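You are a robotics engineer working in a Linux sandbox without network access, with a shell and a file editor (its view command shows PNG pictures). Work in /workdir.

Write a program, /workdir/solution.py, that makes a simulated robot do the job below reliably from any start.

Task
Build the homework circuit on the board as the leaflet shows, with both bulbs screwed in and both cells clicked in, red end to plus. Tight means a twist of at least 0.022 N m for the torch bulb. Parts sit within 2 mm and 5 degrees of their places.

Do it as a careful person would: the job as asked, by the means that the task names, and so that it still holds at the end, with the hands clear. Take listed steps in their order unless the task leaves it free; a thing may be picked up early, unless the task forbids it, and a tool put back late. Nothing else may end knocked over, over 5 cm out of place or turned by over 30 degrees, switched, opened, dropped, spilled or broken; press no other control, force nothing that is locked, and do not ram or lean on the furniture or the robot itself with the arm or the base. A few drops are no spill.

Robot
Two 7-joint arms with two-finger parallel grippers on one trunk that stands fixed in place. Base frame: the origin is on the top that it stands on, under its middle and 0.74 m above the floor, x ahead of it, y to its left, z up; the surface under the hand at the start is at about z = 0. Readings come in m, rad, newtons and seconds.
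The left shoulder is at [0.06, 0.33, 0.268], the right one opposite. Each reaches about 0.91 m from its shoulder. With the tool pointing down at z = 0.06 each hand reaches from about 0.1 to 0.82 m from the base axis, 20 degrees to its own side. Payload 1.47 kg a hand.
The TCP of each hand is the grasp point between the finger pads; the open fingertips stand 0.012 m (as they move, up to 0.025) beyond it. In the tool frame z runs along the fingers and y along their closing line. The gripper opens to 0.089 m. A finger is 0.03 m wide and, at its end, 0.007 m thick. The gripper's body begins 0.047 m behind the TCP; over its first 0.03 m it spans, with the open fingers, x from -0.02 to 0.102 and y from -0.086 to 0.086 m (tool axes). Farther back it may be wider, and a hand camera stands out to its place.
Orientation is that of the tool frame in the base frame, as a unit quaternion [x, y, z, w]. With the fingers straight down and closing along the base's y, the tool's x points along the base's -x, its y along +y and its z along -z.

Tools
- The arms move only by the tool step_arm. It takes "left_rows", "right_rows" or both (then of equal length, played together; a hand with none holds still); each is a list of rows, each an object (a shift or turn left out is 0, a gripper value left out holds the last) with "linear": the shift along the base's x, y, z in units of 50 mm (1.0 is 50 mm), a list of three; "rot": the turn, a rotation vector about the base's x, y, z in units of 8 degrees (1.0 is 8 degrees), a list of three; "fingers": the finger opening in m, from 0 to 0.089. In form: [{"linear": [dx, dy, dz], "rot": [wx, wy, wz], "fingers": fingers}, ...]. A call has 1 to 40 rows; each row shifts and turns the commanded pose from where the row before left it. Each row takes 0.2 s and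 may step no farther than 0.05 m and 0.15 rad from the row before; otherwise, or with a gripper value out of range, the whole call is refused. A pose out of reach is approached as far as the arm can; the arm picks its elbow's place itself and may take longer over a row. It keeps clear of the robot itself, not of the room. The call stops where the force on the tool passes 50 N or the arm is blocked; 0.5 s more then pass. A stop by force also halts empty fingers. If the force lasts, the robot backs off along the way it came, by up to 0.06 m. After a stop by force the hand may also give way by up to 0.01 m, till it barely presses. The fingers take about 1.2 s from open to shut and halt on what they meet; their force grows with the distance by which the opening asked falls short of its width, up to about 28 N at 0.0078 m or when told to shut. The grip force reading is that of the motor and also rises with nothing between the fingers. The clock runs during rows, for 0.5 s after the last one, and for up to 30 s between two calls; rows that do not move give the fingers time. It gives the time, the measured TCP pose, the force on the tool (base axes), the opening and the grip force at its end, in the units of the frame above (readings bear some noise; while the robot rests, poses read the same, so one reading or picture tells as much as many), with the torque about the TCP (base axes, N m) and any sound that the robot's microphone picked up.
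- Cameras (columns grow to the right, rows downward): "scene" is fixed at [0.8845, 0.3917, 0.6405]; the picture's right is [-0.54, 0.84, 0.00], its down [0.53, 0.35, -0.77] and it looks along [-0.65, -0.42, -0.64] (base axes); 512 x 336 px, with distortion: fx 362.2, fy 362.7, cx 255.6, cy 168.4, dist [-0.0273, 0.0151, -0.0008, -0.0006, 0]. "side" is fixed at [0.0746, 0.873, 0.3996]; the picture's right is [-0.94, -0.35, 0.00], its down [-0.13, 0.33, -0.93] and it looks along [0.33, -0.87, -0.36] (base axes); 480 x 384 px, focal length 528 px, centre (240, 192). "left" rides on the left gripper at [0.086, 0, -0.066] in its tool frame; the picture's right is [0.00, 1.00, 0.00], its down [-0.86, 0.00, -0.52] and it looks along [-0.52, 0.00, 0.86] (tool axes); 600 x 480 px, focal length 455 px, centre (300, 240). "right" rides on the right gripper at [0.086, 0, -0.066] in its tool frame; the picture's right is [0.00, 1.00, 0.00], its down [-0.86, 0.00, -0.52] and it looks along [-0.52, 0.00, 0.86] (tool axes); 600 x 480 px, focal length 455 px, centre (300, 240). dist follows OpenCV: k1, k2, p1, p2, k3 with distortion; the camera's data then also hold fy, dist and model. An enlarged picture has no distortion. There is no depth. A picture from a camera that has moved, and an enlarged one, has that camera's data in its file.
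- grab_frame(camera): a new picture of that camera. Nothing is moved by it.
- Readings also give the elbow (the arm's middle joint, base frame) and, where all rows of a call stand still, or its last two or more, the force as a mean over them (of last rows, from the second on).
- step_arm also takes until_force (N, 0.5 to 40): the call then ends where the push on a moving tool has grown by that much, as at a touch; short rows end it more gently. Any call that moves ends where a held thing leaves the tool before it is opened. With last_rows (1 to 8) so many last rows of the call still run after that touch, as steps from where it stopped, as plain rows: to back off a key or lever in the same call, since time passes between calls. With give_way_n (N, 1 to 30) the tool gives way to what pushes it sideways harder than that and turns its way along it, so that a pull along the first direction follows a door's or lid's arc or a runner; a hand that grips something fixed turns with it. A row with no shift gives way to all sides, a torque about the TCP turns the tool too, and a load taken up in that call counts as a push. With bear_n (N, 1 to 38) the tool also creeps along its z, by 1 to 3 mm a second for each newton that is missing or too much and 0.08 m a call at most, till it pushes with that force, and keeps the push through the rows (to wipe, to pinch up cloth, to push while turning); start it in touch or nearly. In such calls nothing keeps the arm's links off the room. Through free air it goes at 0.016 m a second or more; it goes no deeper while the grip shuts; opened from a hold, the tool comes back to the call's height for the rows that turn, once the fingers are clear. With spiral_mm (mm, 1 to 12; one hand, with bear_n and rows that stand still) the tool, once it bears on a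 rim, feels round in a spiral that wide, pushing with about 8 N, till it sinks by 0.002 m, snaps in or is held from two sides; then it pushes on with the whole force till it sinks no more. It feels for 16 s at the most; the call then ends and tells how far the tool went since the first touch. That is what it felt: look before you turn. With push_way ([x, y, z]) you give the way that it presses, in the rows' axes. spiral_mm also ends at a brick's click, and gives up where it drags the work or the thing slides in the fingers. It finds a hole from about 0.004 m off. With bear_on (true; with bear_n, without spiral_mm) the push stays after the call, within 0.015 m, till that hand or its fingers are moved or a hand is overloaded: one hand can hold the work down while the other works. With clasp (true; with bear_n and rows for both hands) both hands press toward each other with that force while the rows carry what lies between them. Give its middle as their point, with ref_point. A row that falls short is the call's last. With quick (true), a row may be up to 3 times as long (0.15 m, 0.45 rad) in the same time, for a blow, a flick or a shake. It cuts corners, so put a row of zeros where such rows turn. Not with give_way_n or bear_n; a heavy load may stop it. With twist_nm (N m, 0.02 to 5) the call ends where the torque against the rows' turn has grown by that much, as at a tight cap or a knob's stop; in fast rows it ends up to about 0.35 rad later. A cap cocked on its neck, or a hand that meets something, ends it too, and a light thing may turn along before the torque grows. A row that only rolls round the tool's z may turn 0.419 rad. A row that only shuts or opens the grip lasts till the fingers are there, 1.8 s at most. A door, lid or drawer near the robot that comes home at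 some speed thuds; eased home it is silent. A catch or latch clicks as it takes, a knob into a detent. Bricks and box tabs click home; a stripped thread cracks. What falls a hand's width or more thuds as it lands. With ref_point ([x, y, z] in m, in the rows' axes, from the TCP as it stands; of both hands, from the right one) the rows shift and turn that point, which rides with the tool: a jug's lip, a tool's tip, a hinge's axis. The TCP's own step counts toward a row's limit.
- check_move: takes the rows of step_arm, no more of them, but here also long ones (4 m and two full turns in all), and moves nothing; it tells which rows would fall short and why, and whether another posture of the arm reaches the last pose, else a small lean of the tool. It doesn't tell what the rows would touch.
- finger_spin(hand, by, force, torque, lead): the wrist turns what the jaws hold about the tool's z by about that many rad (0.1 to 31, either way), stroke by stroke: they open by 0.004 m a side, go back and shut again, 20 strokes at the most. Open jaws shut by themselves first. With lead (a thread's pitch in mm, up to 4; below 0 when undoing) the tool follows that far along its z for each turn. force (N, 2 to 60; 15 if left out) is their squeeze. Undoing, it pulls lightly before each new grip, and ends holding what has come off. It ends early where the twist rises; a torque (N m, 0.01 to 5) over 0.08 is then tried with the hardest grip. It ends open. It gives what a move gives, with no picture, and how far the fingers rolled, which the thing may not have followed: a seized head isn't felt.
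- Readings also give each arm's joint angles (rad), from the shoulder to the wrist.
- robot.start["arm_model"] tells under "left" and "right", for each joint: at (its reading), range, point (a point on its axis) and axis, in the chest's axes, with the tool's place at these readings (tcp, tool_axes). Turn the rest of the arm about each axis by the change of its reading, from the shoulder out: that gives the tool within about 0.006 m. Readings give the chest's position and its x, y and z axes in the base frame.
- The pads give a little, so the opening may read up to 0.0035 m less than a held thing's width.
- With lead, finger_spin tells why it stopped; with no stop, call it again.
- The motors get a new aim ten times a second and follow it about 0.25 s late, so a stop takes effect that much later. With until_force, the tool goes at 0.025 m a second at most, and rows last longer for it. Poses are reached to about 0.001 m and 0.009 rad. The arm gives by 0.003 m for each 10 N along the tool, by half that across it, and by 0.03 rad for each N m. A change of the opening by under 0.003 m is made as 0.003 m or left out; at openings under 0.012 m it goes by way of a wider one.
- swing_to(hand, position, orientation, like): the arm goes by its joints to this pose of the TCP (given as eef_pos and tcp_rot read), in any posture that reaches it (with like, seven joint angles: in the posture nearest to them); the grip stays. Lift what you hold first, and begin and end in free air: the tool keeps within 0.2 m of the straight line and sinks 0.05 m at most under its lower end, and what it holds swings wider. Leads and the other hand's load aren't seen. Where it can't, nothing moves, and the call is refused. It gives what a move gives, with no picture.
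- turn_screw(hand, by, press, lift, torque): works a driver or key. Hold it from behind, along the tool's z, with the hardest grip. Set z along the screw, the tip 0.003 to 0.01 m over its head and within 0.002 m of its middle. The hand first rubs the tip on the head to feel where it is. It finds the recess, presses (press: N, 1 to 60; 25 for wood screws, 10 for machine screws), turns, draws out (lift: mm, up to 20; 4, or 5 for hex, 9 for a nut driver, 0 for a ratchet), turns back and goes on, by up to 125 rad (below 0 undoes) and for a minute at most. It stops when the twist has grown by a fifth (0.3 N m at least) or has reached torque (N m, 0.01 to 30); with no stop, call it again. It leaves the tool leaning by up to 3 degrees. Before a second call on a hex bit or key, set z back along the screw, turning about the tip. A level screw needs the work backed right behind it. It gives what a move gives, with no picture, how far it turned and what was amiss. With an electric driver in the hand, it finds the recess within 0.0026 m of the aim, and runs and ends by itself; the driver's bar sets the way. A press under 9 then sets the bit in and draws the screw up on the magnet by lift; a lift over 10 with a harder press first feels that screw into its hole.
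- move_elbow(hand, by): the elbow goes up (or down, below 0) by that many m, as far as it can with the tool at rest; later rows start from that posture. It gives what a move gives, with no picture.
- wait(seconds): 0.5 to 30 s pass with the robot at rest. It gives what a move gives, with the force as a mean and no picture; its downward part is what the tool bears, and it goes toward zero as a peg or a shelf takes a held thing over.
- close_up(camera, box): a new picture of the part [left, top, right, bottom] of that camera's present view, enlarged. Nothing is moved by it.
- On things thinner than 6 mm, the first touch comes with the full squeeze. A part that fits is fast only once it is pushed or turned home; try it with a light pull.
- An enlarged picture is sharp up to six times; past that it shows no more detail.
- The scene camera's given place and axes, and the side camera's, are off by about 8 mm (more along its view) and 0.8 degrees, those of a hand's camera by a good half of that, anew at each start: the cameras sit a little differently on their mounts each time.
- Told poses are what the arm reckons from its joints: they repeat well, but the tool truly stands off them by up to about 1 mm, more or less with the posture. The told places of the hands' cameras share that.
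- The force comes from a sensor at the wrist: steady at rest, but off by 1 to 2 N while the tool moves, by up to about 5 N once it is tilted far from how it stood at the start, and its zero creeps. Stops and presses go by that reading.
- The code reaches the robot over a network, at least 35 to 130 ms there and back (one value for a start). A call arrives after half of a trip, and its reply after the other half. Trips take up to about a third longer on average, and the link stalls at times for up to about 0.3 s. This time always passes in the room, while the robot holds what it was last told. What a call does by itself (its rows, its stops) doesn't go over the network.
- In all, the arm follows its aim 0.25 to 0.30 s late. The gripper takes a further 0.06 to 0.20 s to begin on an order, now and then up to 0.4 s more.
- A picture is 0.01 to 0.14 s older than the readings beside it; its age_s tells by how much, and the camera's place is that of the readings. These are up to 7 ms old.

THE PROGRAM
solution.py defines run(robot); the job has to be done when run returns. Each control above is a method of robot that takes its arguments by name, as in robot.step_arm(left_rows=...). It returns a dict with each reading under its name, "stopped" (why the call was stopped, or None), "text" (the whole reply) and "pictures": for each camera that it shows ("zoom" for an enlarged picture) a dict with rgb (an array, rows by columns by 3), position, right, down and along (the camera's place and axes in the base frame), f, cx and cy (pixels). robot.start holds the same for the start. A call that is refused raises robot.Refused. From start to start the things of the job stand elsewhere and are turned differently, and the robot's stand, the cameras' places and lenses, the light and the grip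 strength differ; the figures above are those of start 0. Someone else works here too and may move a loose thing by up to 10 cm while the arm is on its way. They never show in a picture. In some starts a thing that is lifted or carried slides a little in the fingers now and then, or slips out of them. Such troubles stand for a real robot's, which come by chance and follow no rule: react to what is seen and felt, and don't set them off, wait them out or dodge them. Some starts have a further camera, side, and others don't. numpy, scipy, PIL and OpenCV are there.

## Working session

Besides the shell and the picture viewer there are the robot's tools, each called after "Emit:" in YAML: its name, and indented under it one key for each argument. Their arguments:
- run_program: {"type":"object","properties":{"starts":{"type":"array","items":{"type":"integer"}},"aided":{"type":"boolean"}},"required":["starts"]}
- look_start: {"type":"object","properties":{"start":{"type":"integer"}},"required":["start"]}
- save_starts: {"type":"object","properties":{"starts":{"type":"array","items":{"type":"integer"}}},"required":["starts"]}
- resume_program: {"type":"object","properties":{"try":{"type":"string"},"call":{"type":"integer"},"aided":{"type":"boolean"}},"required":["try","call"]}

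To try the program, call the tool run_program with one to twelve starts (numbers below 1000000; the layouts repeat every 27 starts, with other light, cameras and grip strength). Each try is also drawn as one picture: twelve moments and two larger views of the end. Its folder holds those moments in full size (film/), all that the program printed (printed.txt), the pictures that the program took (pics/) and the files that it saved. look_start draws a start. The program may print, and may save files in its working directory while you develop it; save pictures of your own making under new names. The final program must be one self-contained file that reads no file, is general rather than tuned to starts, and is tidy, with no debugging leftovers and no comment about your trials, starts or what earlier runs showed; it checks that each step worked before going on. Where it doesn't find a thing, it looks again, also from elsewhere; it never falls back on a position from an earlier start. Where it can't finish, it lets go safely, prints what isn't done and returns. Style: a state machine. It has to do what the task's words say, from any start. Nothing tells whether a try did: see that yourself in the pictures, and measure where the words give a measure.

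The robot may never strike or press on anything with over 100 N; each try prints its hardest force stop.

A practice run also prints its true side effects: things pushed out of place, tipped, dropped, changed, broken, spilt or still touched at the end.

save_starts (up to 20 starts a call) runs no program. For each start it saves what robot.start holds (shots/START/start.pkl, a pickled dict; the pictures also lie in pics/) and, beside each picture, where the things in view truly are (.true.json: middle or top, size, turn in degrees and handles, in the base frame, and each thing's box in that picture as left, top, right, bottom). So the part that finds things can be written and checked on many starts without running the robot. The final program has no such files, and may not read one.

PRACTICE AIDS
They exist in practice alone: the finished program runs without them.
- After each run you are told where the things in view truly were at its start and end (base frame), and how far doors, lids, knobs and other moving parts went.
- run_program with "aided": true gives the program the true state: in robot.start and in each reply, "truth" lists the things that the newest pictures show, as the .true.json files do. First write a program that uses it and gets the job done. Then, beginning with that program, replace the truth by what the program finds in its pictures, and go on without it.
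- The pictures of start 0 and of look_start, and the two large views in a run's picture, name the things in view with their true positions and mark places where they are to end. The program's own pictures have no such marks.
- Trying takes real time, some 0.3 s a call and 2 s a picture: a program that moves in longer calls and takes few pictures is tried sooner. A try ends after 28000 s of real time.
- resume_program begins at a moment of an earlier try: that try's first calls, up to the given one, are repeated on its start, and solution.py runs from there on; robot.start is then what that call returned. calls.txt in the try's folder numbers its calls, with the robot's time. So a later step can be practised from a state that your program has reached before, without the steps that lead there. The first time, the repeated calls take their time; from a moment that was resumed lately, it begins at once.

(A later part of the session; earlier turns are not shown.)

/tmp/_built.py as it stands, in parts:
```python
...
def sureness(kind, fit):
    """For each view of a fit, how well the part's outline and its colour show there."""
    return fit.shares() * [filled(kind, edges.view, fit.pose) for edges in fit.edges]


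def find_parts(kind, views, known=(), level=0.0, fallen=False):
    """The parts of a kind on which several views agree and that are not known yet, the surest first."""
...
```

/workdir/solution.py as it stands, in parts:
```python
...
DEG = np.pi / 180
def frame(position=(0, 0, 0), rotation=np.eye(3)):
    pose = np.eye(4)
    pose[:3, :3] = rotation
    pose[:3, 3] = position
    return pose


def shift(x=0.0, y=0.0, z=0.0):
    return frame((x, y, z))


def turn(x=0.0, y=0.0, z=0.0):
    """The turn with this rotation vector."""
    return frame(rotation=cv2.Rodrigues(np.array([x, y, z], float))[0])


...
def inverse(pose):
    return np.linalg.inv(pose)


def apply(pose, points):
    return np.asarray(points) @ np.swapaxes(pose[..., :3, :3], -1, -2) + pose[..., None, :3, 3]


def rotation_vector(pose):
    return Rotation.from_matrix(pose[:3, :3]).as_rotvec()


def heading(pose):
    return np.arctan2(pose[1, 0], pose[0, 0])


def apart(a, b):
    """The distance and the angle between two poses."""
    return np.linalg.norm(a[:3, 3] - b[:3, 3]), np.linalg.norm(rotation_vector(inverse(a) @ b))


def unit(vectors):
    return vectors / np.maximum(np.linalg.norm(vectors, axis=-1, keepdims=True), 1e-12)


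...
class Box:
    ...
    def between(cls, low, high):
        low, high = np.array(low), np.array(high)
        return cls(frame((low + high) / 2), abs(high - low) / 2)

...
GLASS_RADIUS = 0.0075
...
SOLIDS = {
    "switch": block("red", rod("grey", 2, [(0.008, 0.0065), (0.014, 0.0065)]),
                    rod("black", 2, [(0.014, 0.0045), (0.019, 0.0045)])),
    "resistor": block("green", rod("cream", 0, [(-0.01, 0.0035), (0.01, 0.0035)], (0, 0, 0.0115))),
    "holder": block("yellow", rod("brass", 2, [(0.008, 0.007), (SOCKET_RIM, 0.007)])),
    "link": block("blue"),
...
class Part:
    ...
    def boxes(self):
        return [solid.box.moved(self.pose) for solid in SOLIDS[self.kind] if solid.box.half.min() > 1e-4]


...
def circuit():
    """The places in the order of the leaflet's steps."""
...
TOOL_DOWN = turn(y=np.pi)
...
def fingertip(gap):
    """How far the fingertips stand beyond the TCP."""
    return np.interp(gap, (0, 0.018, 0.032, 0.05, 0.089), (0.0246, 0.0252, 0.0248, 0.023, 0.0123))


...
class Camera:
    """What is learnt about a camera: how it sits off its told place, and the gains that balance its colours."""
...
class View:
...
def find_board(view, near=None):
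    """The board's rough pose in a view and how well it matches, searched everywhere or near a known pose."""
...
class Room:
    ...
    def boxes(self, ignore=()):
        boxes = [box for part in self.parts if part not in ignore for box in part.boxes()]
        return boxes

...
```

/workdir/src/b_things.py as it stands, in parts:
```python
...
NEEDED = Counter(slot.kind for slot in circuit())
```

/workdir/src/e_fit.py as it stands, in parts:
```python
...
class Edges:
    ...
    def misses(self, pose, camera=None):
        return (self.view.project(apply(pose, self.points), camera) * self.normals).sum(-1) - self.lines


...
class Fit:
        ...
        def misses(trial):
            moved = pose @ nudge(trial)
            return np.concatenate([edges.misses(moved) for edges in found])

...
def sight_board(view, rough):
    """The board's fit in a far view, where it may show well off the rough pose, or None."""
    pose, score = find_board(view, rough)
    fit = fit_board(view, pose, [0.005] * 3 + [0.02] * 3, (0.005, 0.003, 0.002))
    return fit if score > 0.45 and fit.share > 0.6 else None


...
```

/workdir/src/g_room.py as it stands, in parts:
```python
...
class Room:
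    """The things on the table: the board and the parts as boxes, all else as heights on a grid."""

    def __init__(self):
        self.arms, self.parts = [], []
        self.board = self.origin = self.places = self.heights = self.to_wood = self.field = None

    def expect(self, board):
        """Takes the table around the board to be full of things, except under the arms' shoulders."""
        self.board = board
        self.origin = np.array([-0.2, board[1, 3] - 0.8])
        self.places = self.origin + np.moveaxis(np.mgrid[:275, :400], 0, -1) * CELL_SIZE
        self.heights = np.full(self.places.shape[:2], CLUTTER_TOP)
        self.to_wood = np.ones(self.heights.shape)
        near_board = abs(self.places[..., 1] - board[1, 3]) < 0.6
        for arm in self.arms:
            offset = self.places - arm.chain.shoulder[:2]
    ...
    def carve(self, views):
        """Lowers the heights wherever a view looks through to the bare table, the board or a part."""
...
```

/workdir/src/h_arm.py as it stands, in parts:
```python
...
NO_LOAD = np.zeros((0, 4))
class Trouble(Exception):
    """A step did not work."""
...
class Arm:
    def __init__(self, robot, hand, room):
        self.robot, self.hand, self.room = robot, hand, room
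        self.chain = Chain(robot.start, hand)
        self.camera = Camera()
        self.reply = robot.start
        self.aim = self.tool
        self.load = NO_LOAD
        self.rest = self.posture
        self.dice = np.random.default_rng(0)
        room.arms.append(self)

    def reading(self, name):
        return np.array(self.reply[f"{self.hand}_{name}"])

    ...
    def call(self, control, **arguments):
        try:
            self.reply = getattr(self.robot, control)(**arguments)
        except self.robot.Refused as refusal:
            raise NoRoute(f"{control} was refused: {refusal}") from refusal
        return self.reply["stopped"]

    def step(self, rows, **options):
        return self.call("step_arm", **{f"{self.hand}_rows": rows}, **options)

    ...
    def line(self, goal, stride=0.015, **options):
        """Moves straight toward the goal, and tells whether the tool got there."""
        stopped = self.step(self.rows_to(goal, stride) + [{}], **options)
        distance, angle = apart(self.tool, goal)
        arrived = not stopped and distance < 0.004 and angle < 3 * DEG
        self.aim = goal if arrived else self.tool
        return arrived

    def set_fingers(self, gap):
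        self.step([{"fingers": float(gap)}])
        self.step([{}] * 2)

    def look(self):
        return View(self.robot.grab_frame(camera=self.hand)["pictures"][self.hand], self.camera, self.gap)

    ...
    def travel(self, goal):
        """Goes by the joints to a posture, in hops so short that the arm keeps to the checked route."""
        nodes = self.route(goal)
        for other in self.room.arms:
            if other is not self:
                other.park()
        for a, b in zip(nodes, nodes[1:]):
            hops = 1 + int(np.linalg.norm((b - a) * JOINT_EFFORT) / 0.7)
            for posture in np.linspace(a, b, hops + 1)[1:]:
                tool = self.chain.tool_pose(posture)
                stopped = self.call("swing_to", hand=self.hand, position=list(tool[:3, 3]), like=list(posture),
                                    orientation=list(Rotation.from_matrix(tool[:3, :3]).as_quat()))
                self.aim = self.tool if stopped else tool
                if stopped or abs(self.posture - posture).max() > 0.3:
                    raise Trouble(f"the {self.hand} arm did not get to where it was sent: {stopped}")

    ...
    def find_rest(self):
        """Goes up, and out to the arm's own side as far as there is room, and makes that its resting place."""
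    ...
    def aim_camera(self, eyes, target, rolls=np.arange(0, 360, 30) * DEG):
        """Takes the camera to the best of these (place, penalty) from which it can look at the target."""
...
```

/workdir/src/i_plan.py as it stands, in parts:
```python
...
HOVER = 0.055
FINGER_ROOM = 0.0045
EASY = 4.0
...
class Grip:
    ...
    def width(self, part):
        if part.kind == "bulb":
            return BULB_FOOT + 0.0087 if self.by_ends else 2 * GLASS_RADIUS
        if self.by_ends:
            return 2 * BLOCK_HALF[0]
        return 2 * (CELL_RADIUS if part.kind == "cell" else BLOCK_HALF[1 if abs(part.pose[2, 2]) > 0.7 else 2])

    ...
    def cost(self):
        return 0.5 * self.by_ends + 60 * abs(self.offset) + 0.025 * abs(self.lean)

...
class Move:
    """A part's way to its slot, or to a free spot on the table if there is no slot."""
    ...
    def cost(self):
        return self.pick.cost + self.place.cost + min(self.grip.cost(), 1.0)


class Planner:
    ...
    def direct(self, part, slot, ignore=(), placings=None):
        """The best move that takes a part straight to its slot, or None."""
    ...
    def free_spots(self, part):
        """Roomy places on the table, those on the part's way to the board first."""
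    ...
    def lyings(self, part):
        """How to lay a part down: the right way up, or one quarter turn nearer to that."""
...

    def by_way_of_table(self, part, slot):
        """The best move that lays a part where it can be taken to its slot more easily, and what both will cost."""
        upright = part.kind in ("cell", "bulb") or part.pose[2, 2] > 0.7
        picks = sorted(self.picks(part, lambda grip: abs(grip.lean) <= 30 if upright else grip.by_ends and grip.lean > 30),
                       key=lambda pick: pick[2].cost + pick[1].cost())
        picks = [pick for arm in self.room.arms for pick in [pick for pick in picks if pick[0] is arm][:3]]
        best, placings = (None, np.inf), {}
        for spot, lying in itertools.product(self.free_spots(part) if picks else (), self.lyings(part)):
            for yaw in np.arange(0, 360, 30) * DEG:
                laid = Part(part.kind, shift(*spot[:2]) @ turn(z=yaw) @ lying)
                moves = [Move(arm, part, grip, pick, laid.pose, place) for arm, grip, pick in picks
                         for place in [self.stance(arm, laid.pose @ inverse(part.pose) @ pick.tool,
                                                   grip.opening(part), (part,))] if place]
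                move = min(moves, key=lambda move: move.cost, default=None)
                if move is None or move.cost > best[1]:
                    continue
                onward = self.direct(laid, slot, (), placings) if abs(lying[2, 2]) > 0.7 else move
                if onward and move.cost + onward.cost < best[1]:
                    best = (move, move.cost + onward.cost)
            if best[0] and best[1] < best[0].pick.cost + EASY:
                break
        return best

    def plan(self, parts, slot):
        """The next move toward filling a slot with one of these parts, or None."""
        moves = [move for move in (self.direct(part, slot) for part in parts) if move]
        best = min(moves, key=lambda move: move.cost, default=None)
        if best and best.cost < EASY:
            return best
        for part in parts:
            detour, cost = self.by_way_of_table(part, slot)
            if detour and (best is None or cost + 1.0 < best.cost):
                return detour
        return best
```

```bash
cd /workdir; python - <<'E'
def sub(f,a,b):
    s=open(f).read(); assert s.count(a)==1,(f,a,s.count(a)); open(f,'w').write(s.replace(a,b))
sub('src/h_arm.py','''        for other in self.room.arms:
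            if other is not self:
                other.park()
''','''        if self.room.busy not in (None, self):
            self.room.busy.park()
        self.room.busy = self
''')
sub('src/h_arm.py','''        self.rest = self.posture

    def park(self):
        if abs(self.posture - self.rest).max() > 0.05:
            self.travel(self.rest)
''','''        self.rest, self.room.busy = self.posture, None

    def park(self):
        if self.room.busy is self:
            self.travel(self.rest)
            self.room.busy = None
''')
sub('src/g_room.py','''    """The things on the table: the board and the parts as boxes, all else as heights on a grid."""

    def __init__(self):
        self.arms, self.parts = [], []
''','''    """The things on the table: the board and the parts as boxes, all else as heights on a grid.

    Only one arm is busy at a time; the other one keeps to its resting place.
    """

    def __init__(self):
        self.arms, self.parts, self.busy = [], [], None
''')
sub('src/h_arm.py','''    def set_fingers(self, gap):''','''    def lift(self, height):
        return self.line(shift(z=height) @ self.aim, stride=0.01)

    def lower(self, goal, force, stride=0.004):
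        """Moves gently toward the goal till it is there or the push has grown by this force."""
        return self.line(goal, stride, until_force=force)

    def set_fingers(self, gap):''')
s=open('src/i_plan.py').read()
i=s.index('    def by_way_of_table'); j=s.index('    def plan(')
s=s[:i]+'''    def by_way_of_table(self, part, slot, picks):
        """The best move that lays a part where it can be taken to its slot more easily, and what both will cost."""
        best, placings = (None, np.inf), {}
        for spot, lying in itertools.product(self.free_spots(part) if picks else (), self.lyings(part)):
            for yaw in np.arange(0, 360, 30) * DEG:
                laid = Part(part.kind, shift(*spot[:2]) @ turn(z=yaw) @ lying)
                moves = [Move(arm, part, grip, pick, laid.pose, place) for arm, grip, pick in picks
                         for place in [self.stance(arm, laid.pose @ inverse(part.pose) @ pick.tool,
                                                   grip.opening(part), (part,))] if place]
                move = min(moves, key=lambda move: move.cost, default=None)
                if move is None or move.cost > best[1]:
                    continue
                onward = self.direct(laid, slot, (), placings) if abs(lying[2, 2]) > 0.7 else move
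                if onward and move.cost + onward.cost < best[1]:
                    best = (move, move.cost + onward.cost)
            if best[0] and best[1] < best[0].pick.cost + EASY:
                break
        return best

    def easiest_picks(self, part):
        upright = part.kind in ("cell", "bulb") or part.pose[2, 2] > 0.7
        picks = sorted(self.picks(part, lambda grip: abs(grip.lean) <= 30 if upright else grip.by_ends and grip.lean > 30),
                       key=lambda pick: pick[2].cost + pick[1].cost())
        return [pick for arm in self.room.arms for pick in [pick for pick in picks if pick[0] is arm][:3]]

'''+s[j:]
s=s.replace('detour, cost = self.by_way_of_table(part, slot)','detour, cost = self.by_way_of_table(part, slot, self.easiest_picks(part))')
open('src/i_plan.py','w').write(s)
E
cat > src/j_scout.py <<'E'
# ---------------------------------------------------------------------------------------------------------------------
# Looking about
# ---------------------------------------------------------------------------------------------------------------------

BEARINGS = np.array([0, 120, 240, 60, 180, 300]) * DEG
CLOSE_REACHES = (0.004, 0.002, 0.001, 0.001)


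def beside(target, bearing, distance, height):
    return target + (distance * np.cos(bearing), distance * np.sin(bearing), height)


class Scout:
    """Takes the hand cameras about the table and keeps the room up to date with what they show."""

    def __init__(self, robot, room):
        self.robot, self.room = robot, room
        self.board_fits = []

    def rough_board(self):
        """The board's rough pose, from the first camera that shows it."""
        for name in sorted(self.robot.start["pictures"], key=lambda name: name != "scene"):
            pose, score = find_board(View(self.robot.grab_frame(camera=name)["pictures"][name], Camera()))
            if score > 0.45:
                return pose
        return None

    def view(self, arm, target, eye, roll=None, give=(0, 0.1, -0.1, 0.2, 0.3)):
        """A view of the target from about this eye, which may give toward the arm's base, or None."""
        toward = unit((arm.chain.shoulder - target) * (1, 1, 0))
        eyes = [(eye + toward * way, 6 * abs(way)) for way in give]
        rolls = np.arange(0, 360, 30) * DEG if roll is None else roll + np.arange(-30, 31, 15) * DEG
        return arm.look() if arm.aim_camera(eyes, target, rolls) else None

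    def views(self, sights, nearest=True):
        """Views for these (target, eye), each by the nearer arm or else by the farther one."""
        def rank(eye):
            return sorted(self.room.arms, key=lambda arm: np.linalg.norm(arm.chain.shoulder - eye), reverse=not nearest)

        taken = []
        for target, eye in sorted(sights, key=lambda sight: rank(sight[1])[0] is not self.room.busy):
            view = next(filter(None, (self.view(arm, target, eye) for arm in rank(eye))), None)
            taken += [view] if view else []
        return taken

    def board_views(self, arm, distance, height, fit, give):
        """Fits of the board in up to three views that are turned well apart."""
        middle, fits = self.room.board[:3, 3], []
        for bearing in BEARINGS:
            view = len(fits) < 3 and self.view(arm, middle, beside(middle, bearing, distance, height), bearing, give)
            fits += filter(None, [view and fit(view)])
        return fits

    def calibrate_from_afar(self):
        self.board_fits = []
        for arm in self.room.arms:
            fits = self.board_views(arm, 0.1, 0.46, lambda view: sight_board(view, self.room.board), (0, 0.1, -0.1, 0.2, 0.3))
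            if len(fits) < 2:
                raise Trouble(f"the {arm.hand} camera did not see the board well enough")
            self.board_fits += fits
        self.room.board = calibrate(self.board_fits)
        return [fit.edges[0].view for fit in self.board_fits]

    def calibrate_closely(self):
        for arm in sorted(self.room.arms, key=lambda arm: arm is not self.room.busy):
            self.board_fits += self.board_views(arm, 0.1, 0.17, self.board_in, (0,))
        self.room.board = calibrate(self.board_fits)

    def board_in(self, view):
        """The board's fit in a view, or None if it is not where it was."""
        hiders = [box for part in self.room.parts for box in part.boxes()]
        fit = fit_board(view, self.room.board, [0.002] * 3 + [0.005] * 3, CLOSE_REACHES, hiders)
        return fit if fit.share > 0.6 else None

    def sweep(self, round_):
        """Views that cover the table about the board, from other places in each round."""
        middle, odd = self.room.board[1, 3], round_ % 2
        columns = middle + (np.arange(5 - odd) - 2 + odd / 2) * 0.22
        rows = (0.12, 0.42) if odd else (0.1, 0.32, 0.53)
        targets = [np.array([x, y, 0]) for index, y in enumerate(columns) for x in rows[::(-1) ** index]]
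        sights = [(target, beside(target, 2.0 * round_, 0.05 * round_, 0.5)) for target in targets]
        if round_ == 0:
            sights += [(np.array([0.5, y, 0]), np.array([0.72, y, 0.48])) for y in columns[1:-1]]
        return self.views(sights)

    def circle(self, place):
        """Views of one place from all round."""
        return self.views([(place, beside(place, bearing, 0.1, 0.3)) for bearing in BEARINGS[:3]])

    def missing(self):
        return NEEDED - Counter(part.kind for part in self.room.parts)

    def add_parts(self, views, levels=(0.0,), fallen=False):
        """Puts the missing parts that these views show into the room."""
        for level in levels:
            for kind, count in self.missing().items():
                self.room.parts += find_parts(kind, views, self.room.parts, level, fallen)[:count]

    def part_in(self, view, part, spread, reaches=CLOSE_REACHES):
        """A part's pose as a close view shows it, or None if it is not about where it was thought to be."""
        hiders = [box for other in self.room.parts if other is not part for box in other.boxes()]
        fit = fit_part(part.kind, [view], part.pose, spread, reaches, hiders)
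        return fit.pose if sureness(part.kind, fit)[0] > 0.5 else None


E
cat > src/k_job.py <<'E'
# ---------------------------------------------------------------------------------------------------------------------
# The job
# ---------------------------------------------------------------------------------------------------------------------

START_HEIGHT = 0.36
ABOVE_SEAT = 0.015
TOUCH = 4.0
CELL_PUSH = 20.0
BULB_TWIST = 0.06
BULB_PITCH_MM = 1.8
MOST_SETBACKS = 8
MOST_ROUNDS = 4
RESTING_SPREAD = np.array([0.004, 0.004, 0.0003, 0.005, 0.01, 0.15])
HELD_SPREAD = np.array([0.002, 0.001, 0.0005, 0.01, 0.02, 0.03])


class Job:
    """A state machine: each state is a method that returns the next state."""

    def __init__(self, robot):
        self.room = Room()
        self.arms = [Arm(robot, hand, self.room) for hand in ("left", "right")]
        self.scout = Scout(robot, self.room)
        self.planner = Planner(self.room)
        self.slots = circuit()
        self.slot = self.move = self.hold = self.seat = self.last_seen = None
        self.troubles = 0

    def run(self):
        state = self.get_bearings
        while state:
            try:
                state = state()
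            except Trouble as trouble:
                print(f"{state.__name__}: {trouble}")
                state = self.recover

    @property
    def arm(self):
        return self.move.arm

    @property
    def part(self):
        return self.move.part

    def loose(self, kind):
        placed = [slot.part for slot in self.slots]
        return [part for part in self.room.parts if part.kind == kind and part not in placed]

    def get_bearings(self):
        for arm in self.arms:
            if not arm.line(shift(z=max(START_HEIGHT - arm.tool[2, 3], 0)) @ arm.aim, stride=0.03):
                raise Trouble(f"the {arm.hand} arm did not rise")
            arm.rest = arm.posture
        self.room.expect(self.scout.rough_board())
        for arm in self.arms:
            arm.find_rest()
        return self.survey

    def survey(self):
        views = self.scout.calibrate_from_afar()
        for round_ in range(MOST_ROUNDS):
            views += self.scout.sweep(round_)
            self.scout.add_parts(views, (0.0, 0.016))
            if not self.scout.missing():
                break
        self.room.carve(views)
        self.scout.calibrate_closely()
        return self.choose

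    def choose(self):
        waiting = [slot for slot in self.slots if not slot.done and slot.setbacks < MOST_SETBACKS]
        if not waiting:
            return self.finish
        for self.slot in (slot for slot in waiting if slot.step == waiting[0].step):
            self.move = self.planner.plan(self.loose(self.slot.kind), self.slot)
            if self.move:
                return self.approach
        self.slot.setbacks = MOST_SETBACKS
        print(f"there is no way to {self.slot}")
        return self.choose

    def approach(self):
        arm, part = self.arm, self.part
        arm.set_fingers(self.move.grip.opening(part))
        arm.travel(self.move.pick.hover)
        pose = self.scout.part_in(arm.look(), part, RESTING_SPREAD)
        if pose is None:
            print(f"the {part.kind} is not where it was")
            return self.lose_part()
        part.pose = pose
        return self.grasp

    def lose_part(self):
        self.room.parts.remove(self.part)
        self.last_seen = self.part.pose[:3, 3] * (1, 1, 0)
        self.slot.setbacks += 1
        return self.search

    def search(self):
        views = self.scout.circle(self.last_seen)
        for round_ in range(MOST_ROUNDS):
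            self.scout.add_parts(views, (0.0, 0.016), fallen=True)
            if not self.scout.missing():
                break
            views += self.scout.sweep(round_)
        return self.choose

    def grasp(self):
        arm, part, grip = self.arm, self.part, self.move.grip
        tool = grip.tool(part)
        if not (arm.line(shift(z=HOVER) @ tool, stride=0.005) and arm.lower(tool, TOUCH)):
            self.planner.failures.append(tool)
            raise Trouble(f"the fingers met something on their way to the {part.kind}")
        arm.set_fingers(grip.width(part) - (0.006 if part.kind == "bulb" else 0.012))
        if not -0.0035 < arm.gap - grip.width(part) < 0.002:
            self.planner.failures.append(tool)
            raise Trouble(f"the fingers closed to {arm.gap:.4f} m on the {part.kind}")
        view = arm.look()
        pose = self.scout.part_in(view, part, RESTING_SPREAD)
        self.hold = inverse(view.tool) @ (part.pose if pose is None else pose)
        return self.carry

    def carry(self):
        arm, part = self.arm, self.part
        self.room.parts.remove(part)
        arm.load = load_balls(part.kind, self.hold)
        if not arm.lift(HOVER):
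            raise Trouble(f"the {part.kind} did not come up: {arm.reply['stopped']}")
        arm.travel(self.move.place.hover)
        return self.align if self.move.slot else self.lay_down

    def measure_hold(self, view):
        pose = self.scout.part_in(view, Part(self.part.kind, view.tool @ self.hold), HELD_SPREAD)
        if pose is not None:
            self.hold = inverse(view.tool) @ pose

    def lay_down(self):
        tool = self.move.goal @ inverse(self.hold)
        self.arm.line(shift(z=HOVER) @ tool, stride=0.005)
        self.arm.line(shift(z=0.01) @ tool, stride=0.005, until_force=TOUCH)
        self.arm.lower(shift(z=-0.002) @ tool, TOUCH, stride=0.001)
        self.let_go()
        return self.choose

    def let_go(self):
        arm, part = self.arm, self.part
        part.pose = arm.tool @ self.hold
        arm.set_fingers(self.move.grip.opening(part))
        self.room.parts.append(part)
        self.hold, arm.load = None, NO_LOAD
        arm.lift(HOVER)

    def align(self):
        arm = self.arm
        on_board = inverse(self.room.board) @ self.move.goal
        for height in (ABOVE_SEAT + 0.005, ABOVE_SEAT):
            view = arm.look()
            self.measure_hold(view)
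            self.room.parts.append(Part(self.part.kind, view.tool @ self.hold))
            fit = self.scout.board_in(view)
            self.room.parts.pop()
            self.seat = (fit.pose if fit else self.room.board) @ on_board
            goal = shift(z=height) @ self.seat @ inverse(self.hold)
            if not arm.lower(goal if height > ABOVE_SEAT else goal @ inverse(view.tool) @ arm.aim, TOUCH):
                raise Trouble(f"the {self.part.kind} met something above its place")
        return self.insert

    def above_seat(self):
        return (self.arm.tool @ self.hold)[2, 3] - self.seat[2, 3]

    def insert(self):
        arm, kind = self.arm, self.part.kind
        arm.lower(shift(z=-ABOVE_SEAT - (0.008 if kind == "cell" else 0.003)) @ arm.aim,
                  CELL_PUSH if kind == "cell" else TOUCH, stride=0.001)
        if self.above_seat() > 0.002 and kind != "cell":
            arm.step([{}] * 3, bear_n=6, spiral_mm=3, push_way=[0, 0, -1])
            arm.aim = arm.tool
        if self.above_seat() > 0.002:
            raise Trouble(f"the {kind} stays {self.above_seat():.4f} m above its seat")
        self.let_go()
        self.part.pose = self.move.goal
        self.slot.part = self.part
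        return self.screw if kind == "bulb" else self.check

    def check(self):
        self.scout.part_in(self.arm.look(), self.part, RESTING_SPREAD)
        self.slot.done = True
        return self.choose

    def screw(self):
        bulb, opening = self.part, 2 * (GLASS_RADIUS + FINGER_ROOM)
        top = shift(*bulb.pose[:3, 3] + (0, 0, fingertip(opening) - 0.004))
        stances = [self.planner.stance(self.arm, top @ turn(z=yaw) @ TOOL_DOWN, opening, (bulb,))
                   for yaw in np.arange(0, 360, 20) * DEG]
        stance = min(filter(None, stances), key=lambda stance: stance.cost)
        arm = self.arm
        arm.travel(stance.hover)
        self.scout.part_in(arm.look(), bulb, RESTING_SPREAD)
        if not arm.lower(stance.tool, TOUCH):
            raise Trouble("the fingers met something on their way to the bulb")
        arm.call("finger_spin", hand=arm.hand, by=20, force=20, torque=BULB_TWIST, lead=BULB_PITCH_MM)
        arm.aim = arm.tool
        arm.lift(HOVER)
        return self.check

    def recover(self):
        self.troubles += 1
        if self.move is None or self.troubles > 6:
            return self.finish
        self.slot.setbacks += 1
        arm = self.arm
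        if self.hold is None:
            arm.set_fingers(self.move.grip.opening(self.part))
            arm.lift(HOVER)
            return self.choose
        if arm.gap < self.move.grip.width(self.part) - 0.004:
            self.part.pose = arm.tool @ self.hold
            self.room.parts.append(self.part)
            self.hold, arm.load = None, NO_LOAD
            return self.lose_part()
        arm.lift(0.03)
        arm.travel(self.move.place.hover)
        return self.align if self.move.slot else self.lay_down

    def finish(self):
        for slot in self.slots:
            if not slot.done:
                print(f"not done: {slot}")
        try:
            for arm in self.arms:
                arm.park()
        except Trouble as trouble:
            print(trouble)


def load_balls(kind, hold):
    """Balls that cover a held part, in the tool frame."""
    span = Box.between(*(extreme(np.concatenate([solid.points for solid in SOLIDS[kind]]), axis=0) for extreme in (np.min, np.max)))
    radius = span.half[1:].max()
    centres = [(x, 0, 0) for x in np.linspace(-1, 1, 5) * (span.half[0] - 0.7 * radius)]
    return np.insert(apply(hold @ span.pose, centres), 3, radius, axis=1)


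def run(robot):
    Job(robot).run()
E
cat > tools/debug_tail.py <<'E'


# ---- DEBUG ----
import pickle as _pk, time as _tm, os as _os
_KIND={'blue link':'link','red switch block':'switch','green resistor block':'resistor','yellow bulb holder':'holder','red-tipped cell':'cell','torch bulb':'bulb'}
class _Spy:
    def __init__(s,robot):
        s.r=robot; s.start=robot.start; s.Refused=robot.Refused; s.n=0; s.job=None; s.state=''; s.log=open('log.txt','w',buffering=1); s.t0=_tm.time(); s.truth=None; s.pics=0
        _os.makedirs('rec',exist_ok=True); _pk.dump(dict(robot.start),open('rec/start.pkl','wb'))
    def say(s,*a): print(*a,file=s.log)
    def __getattr__(s,name):
        def f(**k):
            s.n+=1
            try: r=getattr(s.r,name)(**k)
            except s.Refused as e: s.say(s.n,name,'REFUSED',e); raise
            j=s.job
            if name in('grab_frame','close_up'):
                s.truth=r.get('truth'); s.pics+=1
                m=j.move
                _pk.dump(dict(n=s.n,state=s.state,cam=k['camera'],pic=list(r['pictures'].values())[0],truth=s.truth,hold=j.hold,board=j.room.board,
                    cams={a.hand:(a.camera.offset,a.camera.gains) for a in j.arms},gaps={a.hand:a.gap for a in j.arms},tools={a.hand:a.tool for a in j.arms},aims={a.hand:a.aim for a in j.arms},postures={a.hand:a.posture for a in j.arms},
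                    parts=[(p.kind,p.pose) for p in j.room.parts],part=m and (m.part.kind,m.part.pose),goal=m and m.goal,grip=m and tuple(vars(m.grip).values())),open('rec/%04d.pkl'%s.n,'wb'))
                s.say(s.n,name,k['camera'])
            else:
                h=k.get('hand') or ('left' if 'left_rows' in k else 'right')
                o={a:b for a,b in k.items() if a not in('hand','position','orientation','like','left_rows','right_rows')}
                heard=[l for l in r['text'].split('\n') if l.startswith('heard') or 'since the first' in l or 'rolled' in l or 'strokes' in l]
                if name!='swing_to' or r['stopped'] or heard:
                    s.say(s.n,name,h[0],len(k.get(h+'_rows',())),o or '',np.round(r[h+'_eef_pos'],4).tolist(),'F',np.round(r[h+'_contact_force'],1).tolist(),'gap',r[h+'_finger_gap'],r[h+'_gripper_force'],r['stopped'] or '',*heard)
            return r
        return f
def _true(kind,near):
    t=_spy.truth
    c=[x for x in (t or []) if _KIND.get(x['name'])==kind]
    return min(c,key=lambda x:np.linalg.norm(np.array(x['centre'])-near),default=None)
def _wrap_state(name):
    g=getattr(Job,name)
    def f(self):
        _spy.state=name; m=self.move
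        _spy.say('==',name,'t=%.0f'%(_tm.time()-_spy.t0),*([m.part.kind,m.arm.hand,m.grip,'slot' if m.slot else 'TABLE','cost %.1f'%m.cost,np.round(m.part.pose[:3,3],3),'->',np.round(m.goal[:3,3],3)] if name=='approach' else []))
        try: return g(self)
        except Trouble as e: _spy.say('!! TROUBLE',e); raise
    f.__name__=name; setattr(Job,name,f)
for _n in 'get_bearings survey choose approach search grasp carry lay_down align insert check screw recover finish inspect put_aside press_cell follow_board tighten'.split():
    if hasattr(Job,_n): _wrap_state(_n)
_fp=fit_part
def fit_part(kind,views,pose,*a,**k):
    fit=_fp(kind,views,pose,*a,**k)
    if _spy.state not in('survey','search'):
        d=inverse(pose)@fit.pose; t=_true(kind,fit.pose[:3,3])
        _spy.say('   part',kind,'share %.2f sure %.2f n %d'%(fit.share,sureness(kind,fit)[0],fit.edges[0].sought),'moved',np.round(d[:3,3]*1000,1),np.round(rotation_vector(d)/DEG,1),*(['err',np.round((fit.pose[:3,3]-t['centre'])*1000,1),'yaw %.1f/%s'%(heading(fit.pose)/DEG,t['yaw'])] if t else []))
    return fit
_fb=fit_board
def fit_board(view,pose,*a,**k):
    fit=_fb(view,pose,*a,**k); d=inverse(pose)@fit.pose
    _spy.say('   board share %.2f n %d'%(fit.share,fit.edges[0].sought),'moved',np.round(d[:3,3]*1000,1),np.round(rotation_vector(d)/DEG,2))
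    return fit
_cal=calibrate
def calibrate(fits):
    b=_cal(fits); _spy.say('   calibrated',np.round(b[:3,3],4),round(heading(b)/DEG,2),[(np.round(a.camera.offset[:3,3]*1000,1),np.round(rotation_vector(a.camera.offset)/DEG,2)) for a in _spy.job.arms],np.round([np.median(abs(f.edges[0].misses(b))) for f in fits],1)); return b
def run(robot):
    global _spy
    _spy=_Spy(robot); job=_spy.job=Job(_spy)
    try: job.run()
    finally:
        _pk.dump(dict(heights=job.room.heights,to_wood=job.room.to_wood,origin=job.room.origin,board=job.room.board,parts=[(p.kind,p.pose) for p in job.room.parts],rests=[a.rest for a in job.arms]),open('rec/room.pkl','wb'))
    print('real %.0f s, %d calls, %d pictures'%(_tm.time()-_spy.t0,_spy.n,_spy.pics))
E
cat > build.sh <<'E'
#!/bin/sh
# build.sh [debug]
cd /workdir; cat src/[a-y]_*.py > solution.py; [ "$1" = debug ] && cat tools/debug_tail.py >> solution.py; python -c "import ast;ast.parse(open('solution.py').read())"; python -m pyflakes solution.py 2>/dev/null; wc -l solution.py
E
chmod +x build.sh; ./build.sh debug
```

```text
1747 solution.py
```

Emit:
run_program:
  starts: [0,9]
  aided: true

```text
start 0: the program ran to its end; ended at 645 s after 398 calls; force stops 0; side effects: none; picture: runs/014_start0/film.png
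truly, at the start (base frame, m): blue link middle [0.18, 0.007, 0.008], turned -61.0 degrees; blue link middle [0.042, 0.211, 0.008], turned 93.0 degrees; blue link middle [0.201, 0.198, 0.008], turned 33.0 degrees; blue link middle [0.301, 0.331, 0.008], turned -48.0 degrees; blue link middle [0.118, 0.219, 0.008], turned -60.0 degrees; red switch block middle [0.221, -0.195, 0.014], turned 41.0 degrees; green resistor block middle [0.441, 0.348, 0.011], turned -178.0 degrees; yellow bulb holder middle [0.183, -0.261, 0.013], turned 175.0 degrees; yellow bulb holder middle [0.444, -0.121, 0.013], turned 27.0 degrees; torch bulb middle [0.475, -0.297, 0.007], turned -112.0 degrees; red-tipped cell middle [0.122, -0.102, 0.007], turned 180.0 degrees; torch bulb middle [0.477, -0.138, 0.008], turned -158.0 degrees; red-tipped cell middle [0.191, -0.071, 0.007], turned -132.0 degrees; circuit leaflet middle [0.603, 0.043, 0.133], turned -90.0 degrees; bulb and cell rack middle [0.388, -0.247, 0.007], turned -82.0 degrees; wooden push knob middle [0.365, 0.425, 0.017], turned -90.0 degrees
truly, at the end (base frame, m): blue link middle [0.28, 0.055, 0.02], turned -180.0 degrees; blue link middle [0.042, 0.211, 0.008], turned 93.0 degrees; blue link middle [0.35, 0.125, 0.02], turned 179.0 degrees; blue link middle [0.315, 0.09, 0.02], turned 90.0 degrees; blue link middle [0.315, -0.05, 0.02], turned 90.0 degrees; red switch block middle [0.385, -0.05, 0.026], turned -90.0 degrees; green resistor block middle [0.28, -0.015, 0.023], turned 0.0 degrees; yellow bulb holder middle [0.245, 0.02, 0.025], turned 89.0 degrees; yellow bulb holder middle [0.315, 0.02, 0.025], turned -90.0 degrees; torch bulb middle [0.475, -0.297, 0.007], turned -112.0 degrees; red-tipped cell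 middle [0.49, 0.083, 0.007], turned -65.0 degrees; torch bulb middle [0.477, -0.138, 0.008], turned -158.0 degrees; red-tipped cell middle [0.191, -0.071, 0.007], turned -132.0 degrees; circuit leaflet middle [0.603, 0.043, 0.133], turned -90.0 degrees; bulb and cell rack middle [0.388, -0.247, 0.007], turned -82.0 degrees; wooden push knob middle [0.365, 0.425, 0.017], turned -90.0 degrees
the link is not where it was
there is no way to the link at (0.035, -0.105) on the board
insert: the cell stays 0.0039 m above its seat
insert: the cell stays 0.0036 m above its seat
insert: the cell stays 0.0031 m above its seat
insert: the cell stays 0.0029 m above its seat
insert: the cell stays 0.0027 m above its seat
insert: the cell stays 0.0025 m above its seat
insert: the cell stays 0.0024 m above its seat
not done: the link at (0.035, -0.105) on the board
not done: the cell at (0.070, 0.000) on the board
not done: the cell at (0.070, 0.070) on the board
not done: the bulb at (0.000, 0.000) on the board
not done: the bulb at (-0.070, 0.000) on the board
the left arm did not get to where it was sent: stopped (left hand): the held thing left the tool; the commanded pose is now the measured one
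real 781 s, 398 calls, 91 pictures

start 9: the program ran to its end; ended at 422 s after 248 calls; force stops 0; side effects: wj holder1 is still touched; picture: runs/014_start9/film.png
truly, at the start (base frame, m): blue link middle [0.107, 0.063, 0.008], turned 44.0 degrees; blue link middle [0.369, 0.275, 0.008], turned -152.0 degrees; blue link middle [0.072, 0.178, 0.008], turned -127.0 degrees; blue link middle [0.381, 0.215, 0.008], turned 169.0 degrees; blue link middle [0.16, 0.238, 0.008], turned 66.0 degrees; red switch block middle [0.246, -0.14, 0.014], turned -65.0 degrees; green resistor block middle [0.296, 0.331, 0.011], turned 8.0 degrees; yellow bulb holder middle [0.106, -0.244, 0.013], turned -3.0 degrees; yellow bulb holder middle [0.082, -0.055, 0.013], turned -177.0 degrees; torch bulb middle [0.186, -0.126, 0.007], turned -87.0 degrees; red-tipped cell middle [0.064, -0.196, 0.007], turned -140.0 degrees; torch bulb middle [0.564, -0.19, 0.007], turned -79.0 degrees; red-tipped cell middle [0.361, -0.078, 0.007], turned 25.0 degrees; circuit leaflet middle [0.557, 0.115, 0.133], turned -87.0 degrees; bulb and cell rack middle [0.363, -0.189, 0.007], turned -99.0 degrees; wooden push knob middle [0.315, 0.475, 0.017], turned -90.0 degrees
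truly, at the end (base frame, m): blue link middle [0.107, 0.063, 0.008], turned 44.0 degrees; blue link middle [0.369, 0.275, 0.008], turned -152.0 degrees; blue link middle [0.072, 0.178, 0.008], turned -127.0 degrees; blue link middle [0.381, 0.215, 0.008], turned 169.0 degrees; blue link middle [0.16, 0.238, 0.008], turned 66.0 degrees; red switch block middle [0.335, 0.0, 0.026], turned -90.0 degrees; green resistor block middle [0.23, 0.035, 0.023], turned 0.0 degrees; yellow bulb holder middle [0.106, -0.244, 0.013], turned -3.0 degrees; yellow bulb holder middle [0.127, 0.71, 0.383], turned -100.0 degrees; torch bulb middle [0.186, -0.126, 0.007], turned -87.0 degrees; red-tipped cell middle [0.064, -0.196, 0.007], turned -140.0 degrees; torch bulb middle [0.564, -0.19, 0.007], turned -79.0 degrees; red-tipped cell middle [0.361, -0.078, 0.007], turned 25.0 degrees; steel barrel middle [0.195, 0.565, 0.045], turned -90.0 degrees; white piston middle [0.29, 0.565, 0.066], turned -90.0 degrees
insert: the holder stays 0.0080 m above its seat
insert: the holder stays 0.0081 m above its seat
insert: the holder stays 0.0079 m above its seat
insert: the holder stays 0.0072 m above its seat
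insert: the holder stays 0.0074 m above its seat
insert: the holder stays 0.0070 m above its seat
insert: the holder stays 0.0066 m above its seat
not done: the holder at (0.000, 0.000) on the board
not done: the holder at (-0.070, 0.000) on the board
not done: the link at (0.035, 0.105) on the board
not done: the link at (0.000, 0.070) on the board
not done: the link at (-0.035, 0.035) on the board
not done: the link at (0.000, -0.070) on the board
not done: the link at (0.035, -0.105) on the board
not done: the cell at (0.070, 0.000) on the board
not done: the cell at (0.070, 0.070) on the board
not done: the bulb at (0.000, 0.000) on the board
not done: the bulb at (-0.070, 0.000) on the board
real 561 s, 248 calls, 57 pictures
```

```bash
cd /workdir; cut -c1-230 runs/014_start0/log.txt | grep -v "^[0-9]* grab_frame" | head -120
```

```text
== get_bearings t=0
1 step_arm l 4  [0.3964, 0.2377, 0.3598] F [0.1, 0.1, 0.0] gap 0.0889 0.1 
2 step_arm r 5  [0.4486, -0.1127, 0.3605] F [0.0, 0.1, -0.1] gap 0.0889 0.1 
== survey t=16
   board share 1.00 n 238 moved [-0.2 -0.3  1.3] [ 0.13 -0.14 -0.04]
   board share 1.00 n 240 moved [-0.4 -0.9  1. ] [-0.02  0.09 -0.07]
   board share 1.00 n 238 moved [ 0.1 -1.2  2.2] [-0.04 -0.25 -0.05]
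   board share 1.00 n 238 moved [ 1.2 -0.6  5.7] [ 0.11  0.14 -0.07]
   board share 1.00 n 240 moved [-0.1  0.8  6.2] [-0.16 -0.02 -0.1 ]
   board share 1.00 n 238 moved [-1.1 -1.9  5.3] [ 0.14 -0.18 -0.09]
   calibrated [0.315  0.0196 0.012 ] -0.16 [(array([ 5.2, -0.8,  1. ]), array([-0.09, -0.01,  0.07])), (array([-7.8,  1. ,  6.9]), array([0.19, 0.57, 0.2 ]))] [0.3 0.5 0.4 0.5 0.4 0.6]
   board share 0.96 n 210 moved [-0.3 -1.5  0.8] [ 0.18  0.01 -0.11]
   board share 0.95 n 192 moved [-0.  -0.9  1.2] [ 0.03  0.17 -0.04]
   board share 0.97 n 187 moved [-1.1 -0.5  0.6] [-0.07 -0.15 -0.1 ]
   board share 0.96 n 210 moved [-0.8  3.  -0.2] [-0.48 -0.05  0.17]
   board share 0.95 n 199 moved [-0.9 -1.2  0. ] [ 0.32 -0.22  0.15]
   board share 0.97 n 183 moved [1.7 2.  0.4] [-0.14  0.36  0.02]
   calibrated [0.3149 0.0196 0.012 ] -0.15 [(array([ 3.6, -1.8,  2.1]), array([-0.21,  0.19,  0.  ])), (array([-4.3, -1.5,  6. ]), array([-0.12,  0.15,  0.15]))] [0.3 0.4 0.4 0.5 0.5 0.5 0.4 1.1 1.1 1.  1.1 0.7]
== choose t=169
== approach t=169 switch left Grip(by_ends=False, flipped=False, lean=0, offset=0.0) slot cost 0.3 [ 0.221 -0.195  0.009] -> [ 0.385 -0.051  0.02 ]
110 step_arm l 1  [0.1256, 0.7045, 0.3991] F [0.0, 0.0, -0.1] gap 0.0268 0.0 
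111 step_arm l 2  [0.1257, 0.7045, 0.3991] F [0.0, 0.1, 0.0] gap 0.0268 0.0 
   part switch share 0.78 sure 0.76 n 126 moved [-2.   0.2 -0.2] [-0.   0.5  0.1] err [-1.7 -1.2 -5.3] yaw 41.4/41.0
== grasp t=185
120 step_arm l 2  [0.2191, -0.1968, 0.085] F [0.0, 0.1, -0.1] gap 0.0268 0.0 
121 step_arm l 15 {'until_force': 4.0} [0.2194, -0.1959, 0.0302] F [0.0, 0.1, 0.0] gap 0.0268 0.1 
122 step_arm l 1  [0.2195, -0.1959, 0.0303] F [0.1, 0.0, 0.3] gap 0.018 27.8 
123 step_arm l 2  [0.2194, -0.1959, 0.0303] F [0.0, 0.1, 0.3] gap 0.018 28.1 
   part switch share 0.65 sure 0.65 n 109 moved [-0.3 -0.3 -0.8] [-0.1 -0.1  0.4] err [-1.8 -1.7 -6.1] yaw 41.8/42.0
== carry t=192
125 step_arm l 7  [0.2189, -0.1959, 0.0853] F [0.1, 0.1, -0.3] gap 0.018 27.4 
== align t=204
   part switch share 0.86 sure 0.82 n 108 moved [ 1.3 -0.2 -1.1] [-0.3 -0.5  0. ] err [-0.9 -1.4 -6.3] yaw -89.9/-90.0
   board share 0.96 n 70 moved [-0.5 -0.7 -0.6] [-0.03  0.04  0.09]
129 step_arm l 10 {'until_force': 4.0} [0.3851, -0.0505, 0.0627] F [0.0, 0.3, -0.2] gap 0.018 28.0 
   part switch share 0.87 sure 0.86 n 108 moved [ 0.2 -0.  -0.3] [-0.2  0.1 -0.1] err [-0.9 -1.5 -7.1] yaw -90.1/-90.0
   board share 0.93 n 61 moved [-0.4 -0.6 -0.4] [-0.07 -0.03  0.08]
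131 step_arm l 3 {'until_force': 4.0} [0.3838, -0.0504, 0.059] F [0.0, 0.1, -0.1] gap 0.018 28.0 
== insert t=211
132 step_arm l 19 {'until_force': 4.0} [0.3839, -0.0509, 0.0422] F [-0.1, 0.3, 0.6] gap 0.018 28.0 stopped in row 19 (left hand): the force on the tool changed by as much as was asked; the commanded pose now lies on the row's line
133 step_arm l 1  [0.3839, -0.0509, 0.0421] F [0.0, 0.1, -0.1] gap 0.0275 0.0 
134 step_arm l 2  [0.3839, -0.0509, 0.0422] F [0.0, 0.2, -0.1] gap 0.0275 0.0 
135 step_arm l 7  [0.3841, -0.0512, 0.0982] F [-0.1, 0.2, -0.1] gap 0.0275 0.0 
== check t=222
   part switch share 0.92 sure 0.90 n 126 moved [ 0.4 -0.3 -0.5] [-0.   0.1  0. ] err [-0.6 -1.  -6.5] yaw -90.1/-90.0
== choose t=223
== approach t=223 resistor left Grip(by_ends=False, flipped=True, lean=0, offset=0.0) slot cost 0.6 [0.442 0.347 0.01 ] -> [ 0.28  -0.015  0.02 ]
137 step_arm l 1  [0.384, -0.0511, 0.0978] F [-0.1, 0.1, -0.2] gap 0.0275 0.1 
138 step_arm l 2  [0.3841, -0.0511, 0.0979] F [0.0, 0.1, -0.1] gap 0.0275 0.0 
   part resistor share 0.94 sure 0.94 n 109 moved [ 0.8 -0.4 -0.7] [-0.  -0.2  0. ] err [ 1.9 -0.9 -1.6] yaw 1.9/-178.0
== grasp t=229
143 step_arm l 2  [0.4428, 0.3474, 0.0857] F [-0.1, 0.2, -0.1] gap 0.0275 0.0 
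144 step_arm l 15 {'until_force': 4.0} [0.4426, 0.3473, 0.0309] F [-0.1, 0.1, -0.2] gap 0.0275 0.1 
145 step_arm l 1  [0.4425, 0.3473, 0.0308] F [0.0, 0.1, -0.2] gap 0.018 27.8 
146 step_arm l 2  [0.4425, 0.3473, 0.0308] F [-0.1, 0.1, 0.0] gap 0.018 28.4 
   part resistor share 0.80 sure 0.80 n 97 moved [-0.5  0.2 -1. ] [-0.2  0.6 -0.2] err [ 1.5 -0.8 -2.7] yaw 1.6/-178.0
== carry t=236
148 step_arm l 7  [0.4425, 0.3468, 0.0863] F [0.1, 0.1, -0.2] gap 0.018 27.6 
== align t=245
   part resistor share 0.78 sure 0.78 n 99 moved [-0.9 -0.1 -0.9] [-0.4  0.5  0.4] err [ 0.3 -0.4 -4.4] yaw -179.7/0.0
   board share 0.92 n 150 moved [-0.2 -0.7 -0.5] [-0.09 -0.11  0.05]
152 step_arm l 10 {'until_force': 4.0} [0.2778, -0.0159, 0.062] F [-0.1, 0.0, -0.2] gap 0.018 27.7 
   part resistor share 0.77 sure 0.77 n 96 moved [-0.1  0.1 -0.1] [-0.1  0.1 -0.3] err [-0.2 -1.  -4.6] yaw 179.5/0.0
   board share 0.94 n 126 moved [-0.5 -0.7 -0.7] [-0.05 -0.1   0.06]
154 step_arm l 3 {'until_force': 4.0} [0.2778, -0.0159, 0.0588] F [0.0, 0.0, -0.2] gap 0.018 28.1 
== insert t=251
155 step_arm l 19 {'until_force': 4.0} [0.2779, -0.0158, 0.0426] F [0.0, 0.3, 0.4] gap 0.018 28.3 stopped in row 19 (left hand): the force on the tool changed by as much as was asked; the commanded pose now lies on the row's line,
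156 step_arm l 1  [0.2779, -0.0158, 0.0425] F [0.0, 0.1, -0.1] gap 0.0273 0.0 
157 step_arm l 2  [0.2779, -0.0158, 0.0425] F [0.0, 0.1, 0.0] gap 0.0273 0.1 
158 step_arm l 7  [0.2776, -0.0156, 0.098] F [-0.1, 0.1, 0.0] gap 0.0273 0.0 
== check t=261
   part resistor share 0.94 sure 0.94 n 109 moved [ 0.4  1.  -0.3] [-0.  -0.3  0.4] err [-0.6 -1.4 -3.3] yaw -179.8/0.0
== choose t=262
== approach t=263 holder left Grip(by_ends=False, flipped=False, lean=15, offset=0.0) slot cost 1.0 [ 0.444 -0.121  0.009] -> [0.315 0.02  0.02 ]
160 step_arm l 1  [0.2776, -0.0157, 0.0981] F [-0.1, 0.1, -0.1] gap 0.0273 0.0 
161 step_arm l 2  [0.2776, -0.0157, 0.0981] F [0.0, 0.1, -0.1] gap 0.0273 0.0 
   part holder share 0.86 sure 0.77 n 115 moved [-1.5 -0.3 -0.4] [-0.   1.7 -0.3] err [-1.5 -1.1 -4.2] yaw 26.7/27.0
== grasp t=268
165 step_arm l 2  [0.4434, -0.1213, 0.0867] F [0.0, 0.2, -0.2] gap 0.0273 0.1 
166 step_arm l 15 {'until_force': 4.0} [0.443, -0.122, 0.0321] F [0.2, 0.3, -0.1] gap 0.0273 0.1 
167 step_arm l 1  [0.4431, -0.122, 0.0321] F [0.1, 0.1, 0.2] gap 0.018 28.2 
168 step_arm l 2  [0.443, -0.122, 0.0321] F [0.1, 0.1, 0.2] gap 0.018 27.8 
   part holder share 0.53 sure 0.14 n 97 moved [-0.2 -0.8 -0.6] [0.2 1.4 0. ] err [-1.3 -2.  -4.8] yaw 26.7/27.0
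== carry t=277
170 step_arm l 7  [0.4437, -0.1218, 0.0872] F [-0.1, 0.2, -0.3] gap 0.018 28.1 
== align t=294
   part holder share 0.64 sure 0.42 n 99 moved [ 0.6 -0.8 -1.9] [0.  0.9 0.3] err [-0.6 -0.7 -5.8] yaw -89.9/-90.0
   board share 0.98 n 111 moved [-0.3 -0.4 -0.4] [-0.05  0.01  0.06]
175 step_arm l 10 {'until_force': 4.0} [0.3139, 0.0181, 0.063] F [-0.1, 0.2, -0.2] gap 0.018 27.7 
   part holder share 0.65 sure 0.44 n 97 moved [ 0.5 -0.8 -1.7] [-0.   0.9  0.2] err [-0.9 -0.6 -5.9] yaw -90.1/-90.0
   board share 0.97 n 91 moved [-0.4 -0.4 -0.5] [-0.04  0.03  0.07]
177 step_arm l 3 {'until_force': 4.0} [0.3138, 0.0179, 0.0579] F [0.0, 0.2, -0.2] gap 0.018 28.0 
== insert t=303
178 step_arm l 19 {'until_force': 4.0} [0.3141, 0.0178, 0.0544] F [0.0, 0.4, 0.1] gap 0.018 28.2 stopped in row 6 (left hand): the force on the tool changed by as much as was asked; the commanded pose now lies on the row's line, a
179 step_arm l 3 {'bear_n': 6, 'spiral_mm': 3, 'push_way': [0, 0, -1]} [0.3141, 0.0184, 0.0441] F [0.2, 0.6, 0.8] gap 0.018 27.9 stopped in row 3 (left hand): it sank and bears again, or is held from two sides; the commanded pose 
180 step_arm l 1  [0.3141, 0.0184, 0.044] F [0.0, 0.3, -0.2] gap 0.0275 0.1 
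181 step_arm l 2  [0.3141, 0.0183, 0.0441] F [0.0, 0.1, -0.1] gap 0.0275 0.1 
182 step_arm l 7  [0.3137, 0.0188, 0.0992] F [-0.1, 0.2, -0.4] gap 0.0275 0.0 
== check t=316
   part holder share 0.95 sure 0.91 n 115 moved [ 0.8 -0.6 -0.4] [0.  0.1 0.3] err [-0.7 -1.3 -5.4] yaw -89.8/-90.0
== choose t=317
== approach t=317 holder left Grip(by_ends=False, flipped=True, lean=-30, offset=0.0) slot cost 1.3 [ 0.183 -0.261  0.01 ] -> [0.245 0.02  0.02 ]
184 step_arm l 1  [0.3138, 0.0189, 0.0991] F [0.1, 0.1, -0.3] gap 0.0275 0.1 
185 step_arm l 2  [0.3138, 0.0189, 0.0991] F [0.0, 0.2, -0.3] gap 0.0275 0.1 
   part holder share 0.98 sure 0.98 n 100 moved [-0.5 -1.  -1.5] [-0.  -0.3  0.1] err [-0.6 -0.5 -5. ] yaw -4.8/175.0
== grasp t=324
189 step_arm l 2  [0.1846, -0.2614, 0.0868] F [0.0, 0.1, -0.2] gap 0.0275 0.1 
190 step_arm l 15 {'until_force': 4.0} [0.1849, -0.2614, 0.0324] F [0.2, 0.2, -0.3] gap 0.0275 0.0 
191 step_arm l 1  [0.1849, -0.2614, 0.0325] F [0.2, 0.3, 0.0] gap 0.018 28.3 
192 step_arm l 2  [0.1849, -0.2614, 0.0325] F [0.1, 0.1, -0.1] gap 0.018 28.0 
   part holder share 0.65 sure 0.65 n 85 moved [-1.4  0.2 -0.8] [ 0.1  0.9 -0.4] err [-2.  -0.1 -5.8] yaw -5.2/175.0
== carry t=333
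194 step_arm l 7  [0.1852, -0.2615, 0.087] F [0.2, 0.2, -0.5] gap 0.018 28.3 
== align t=340
   part holder share 0.71 sure 0.61 n 85 moved [-0.9  0.  -0.3] [-0.1  0.1 -0.1] err [-0.1  0.8 -5.7] yaw -90.6/90.0
   board share 0.95 n 82 moved [ 0.3 -0.5 -0.3] [ 0.11 -0.11 -0.02]
198 step_arm l 10 {'until_force': 4.0} [0.245, 0.0136, 0.0653] F [0.1, 0.3, -0.4] gap 0.018 27.4 
   part holder share 0.70 sure 0.63 n 82 moved [ 0.2 -0.4  0.1] [-0.3  0.1  1. ] err [-0.9 -0.  -6. ] yaw -89.5/90.0
   board share 0.94 n 63 moved [-0.1 -0.7 -0.3] [ 0.07 -0.15 -0.03]
200 step_arm l 3 {'until_force': 4.0} [0.2441, 0.0147, 0.0603] F [0.1, 0.4, -0.4] gap 0.018 28.1 
```

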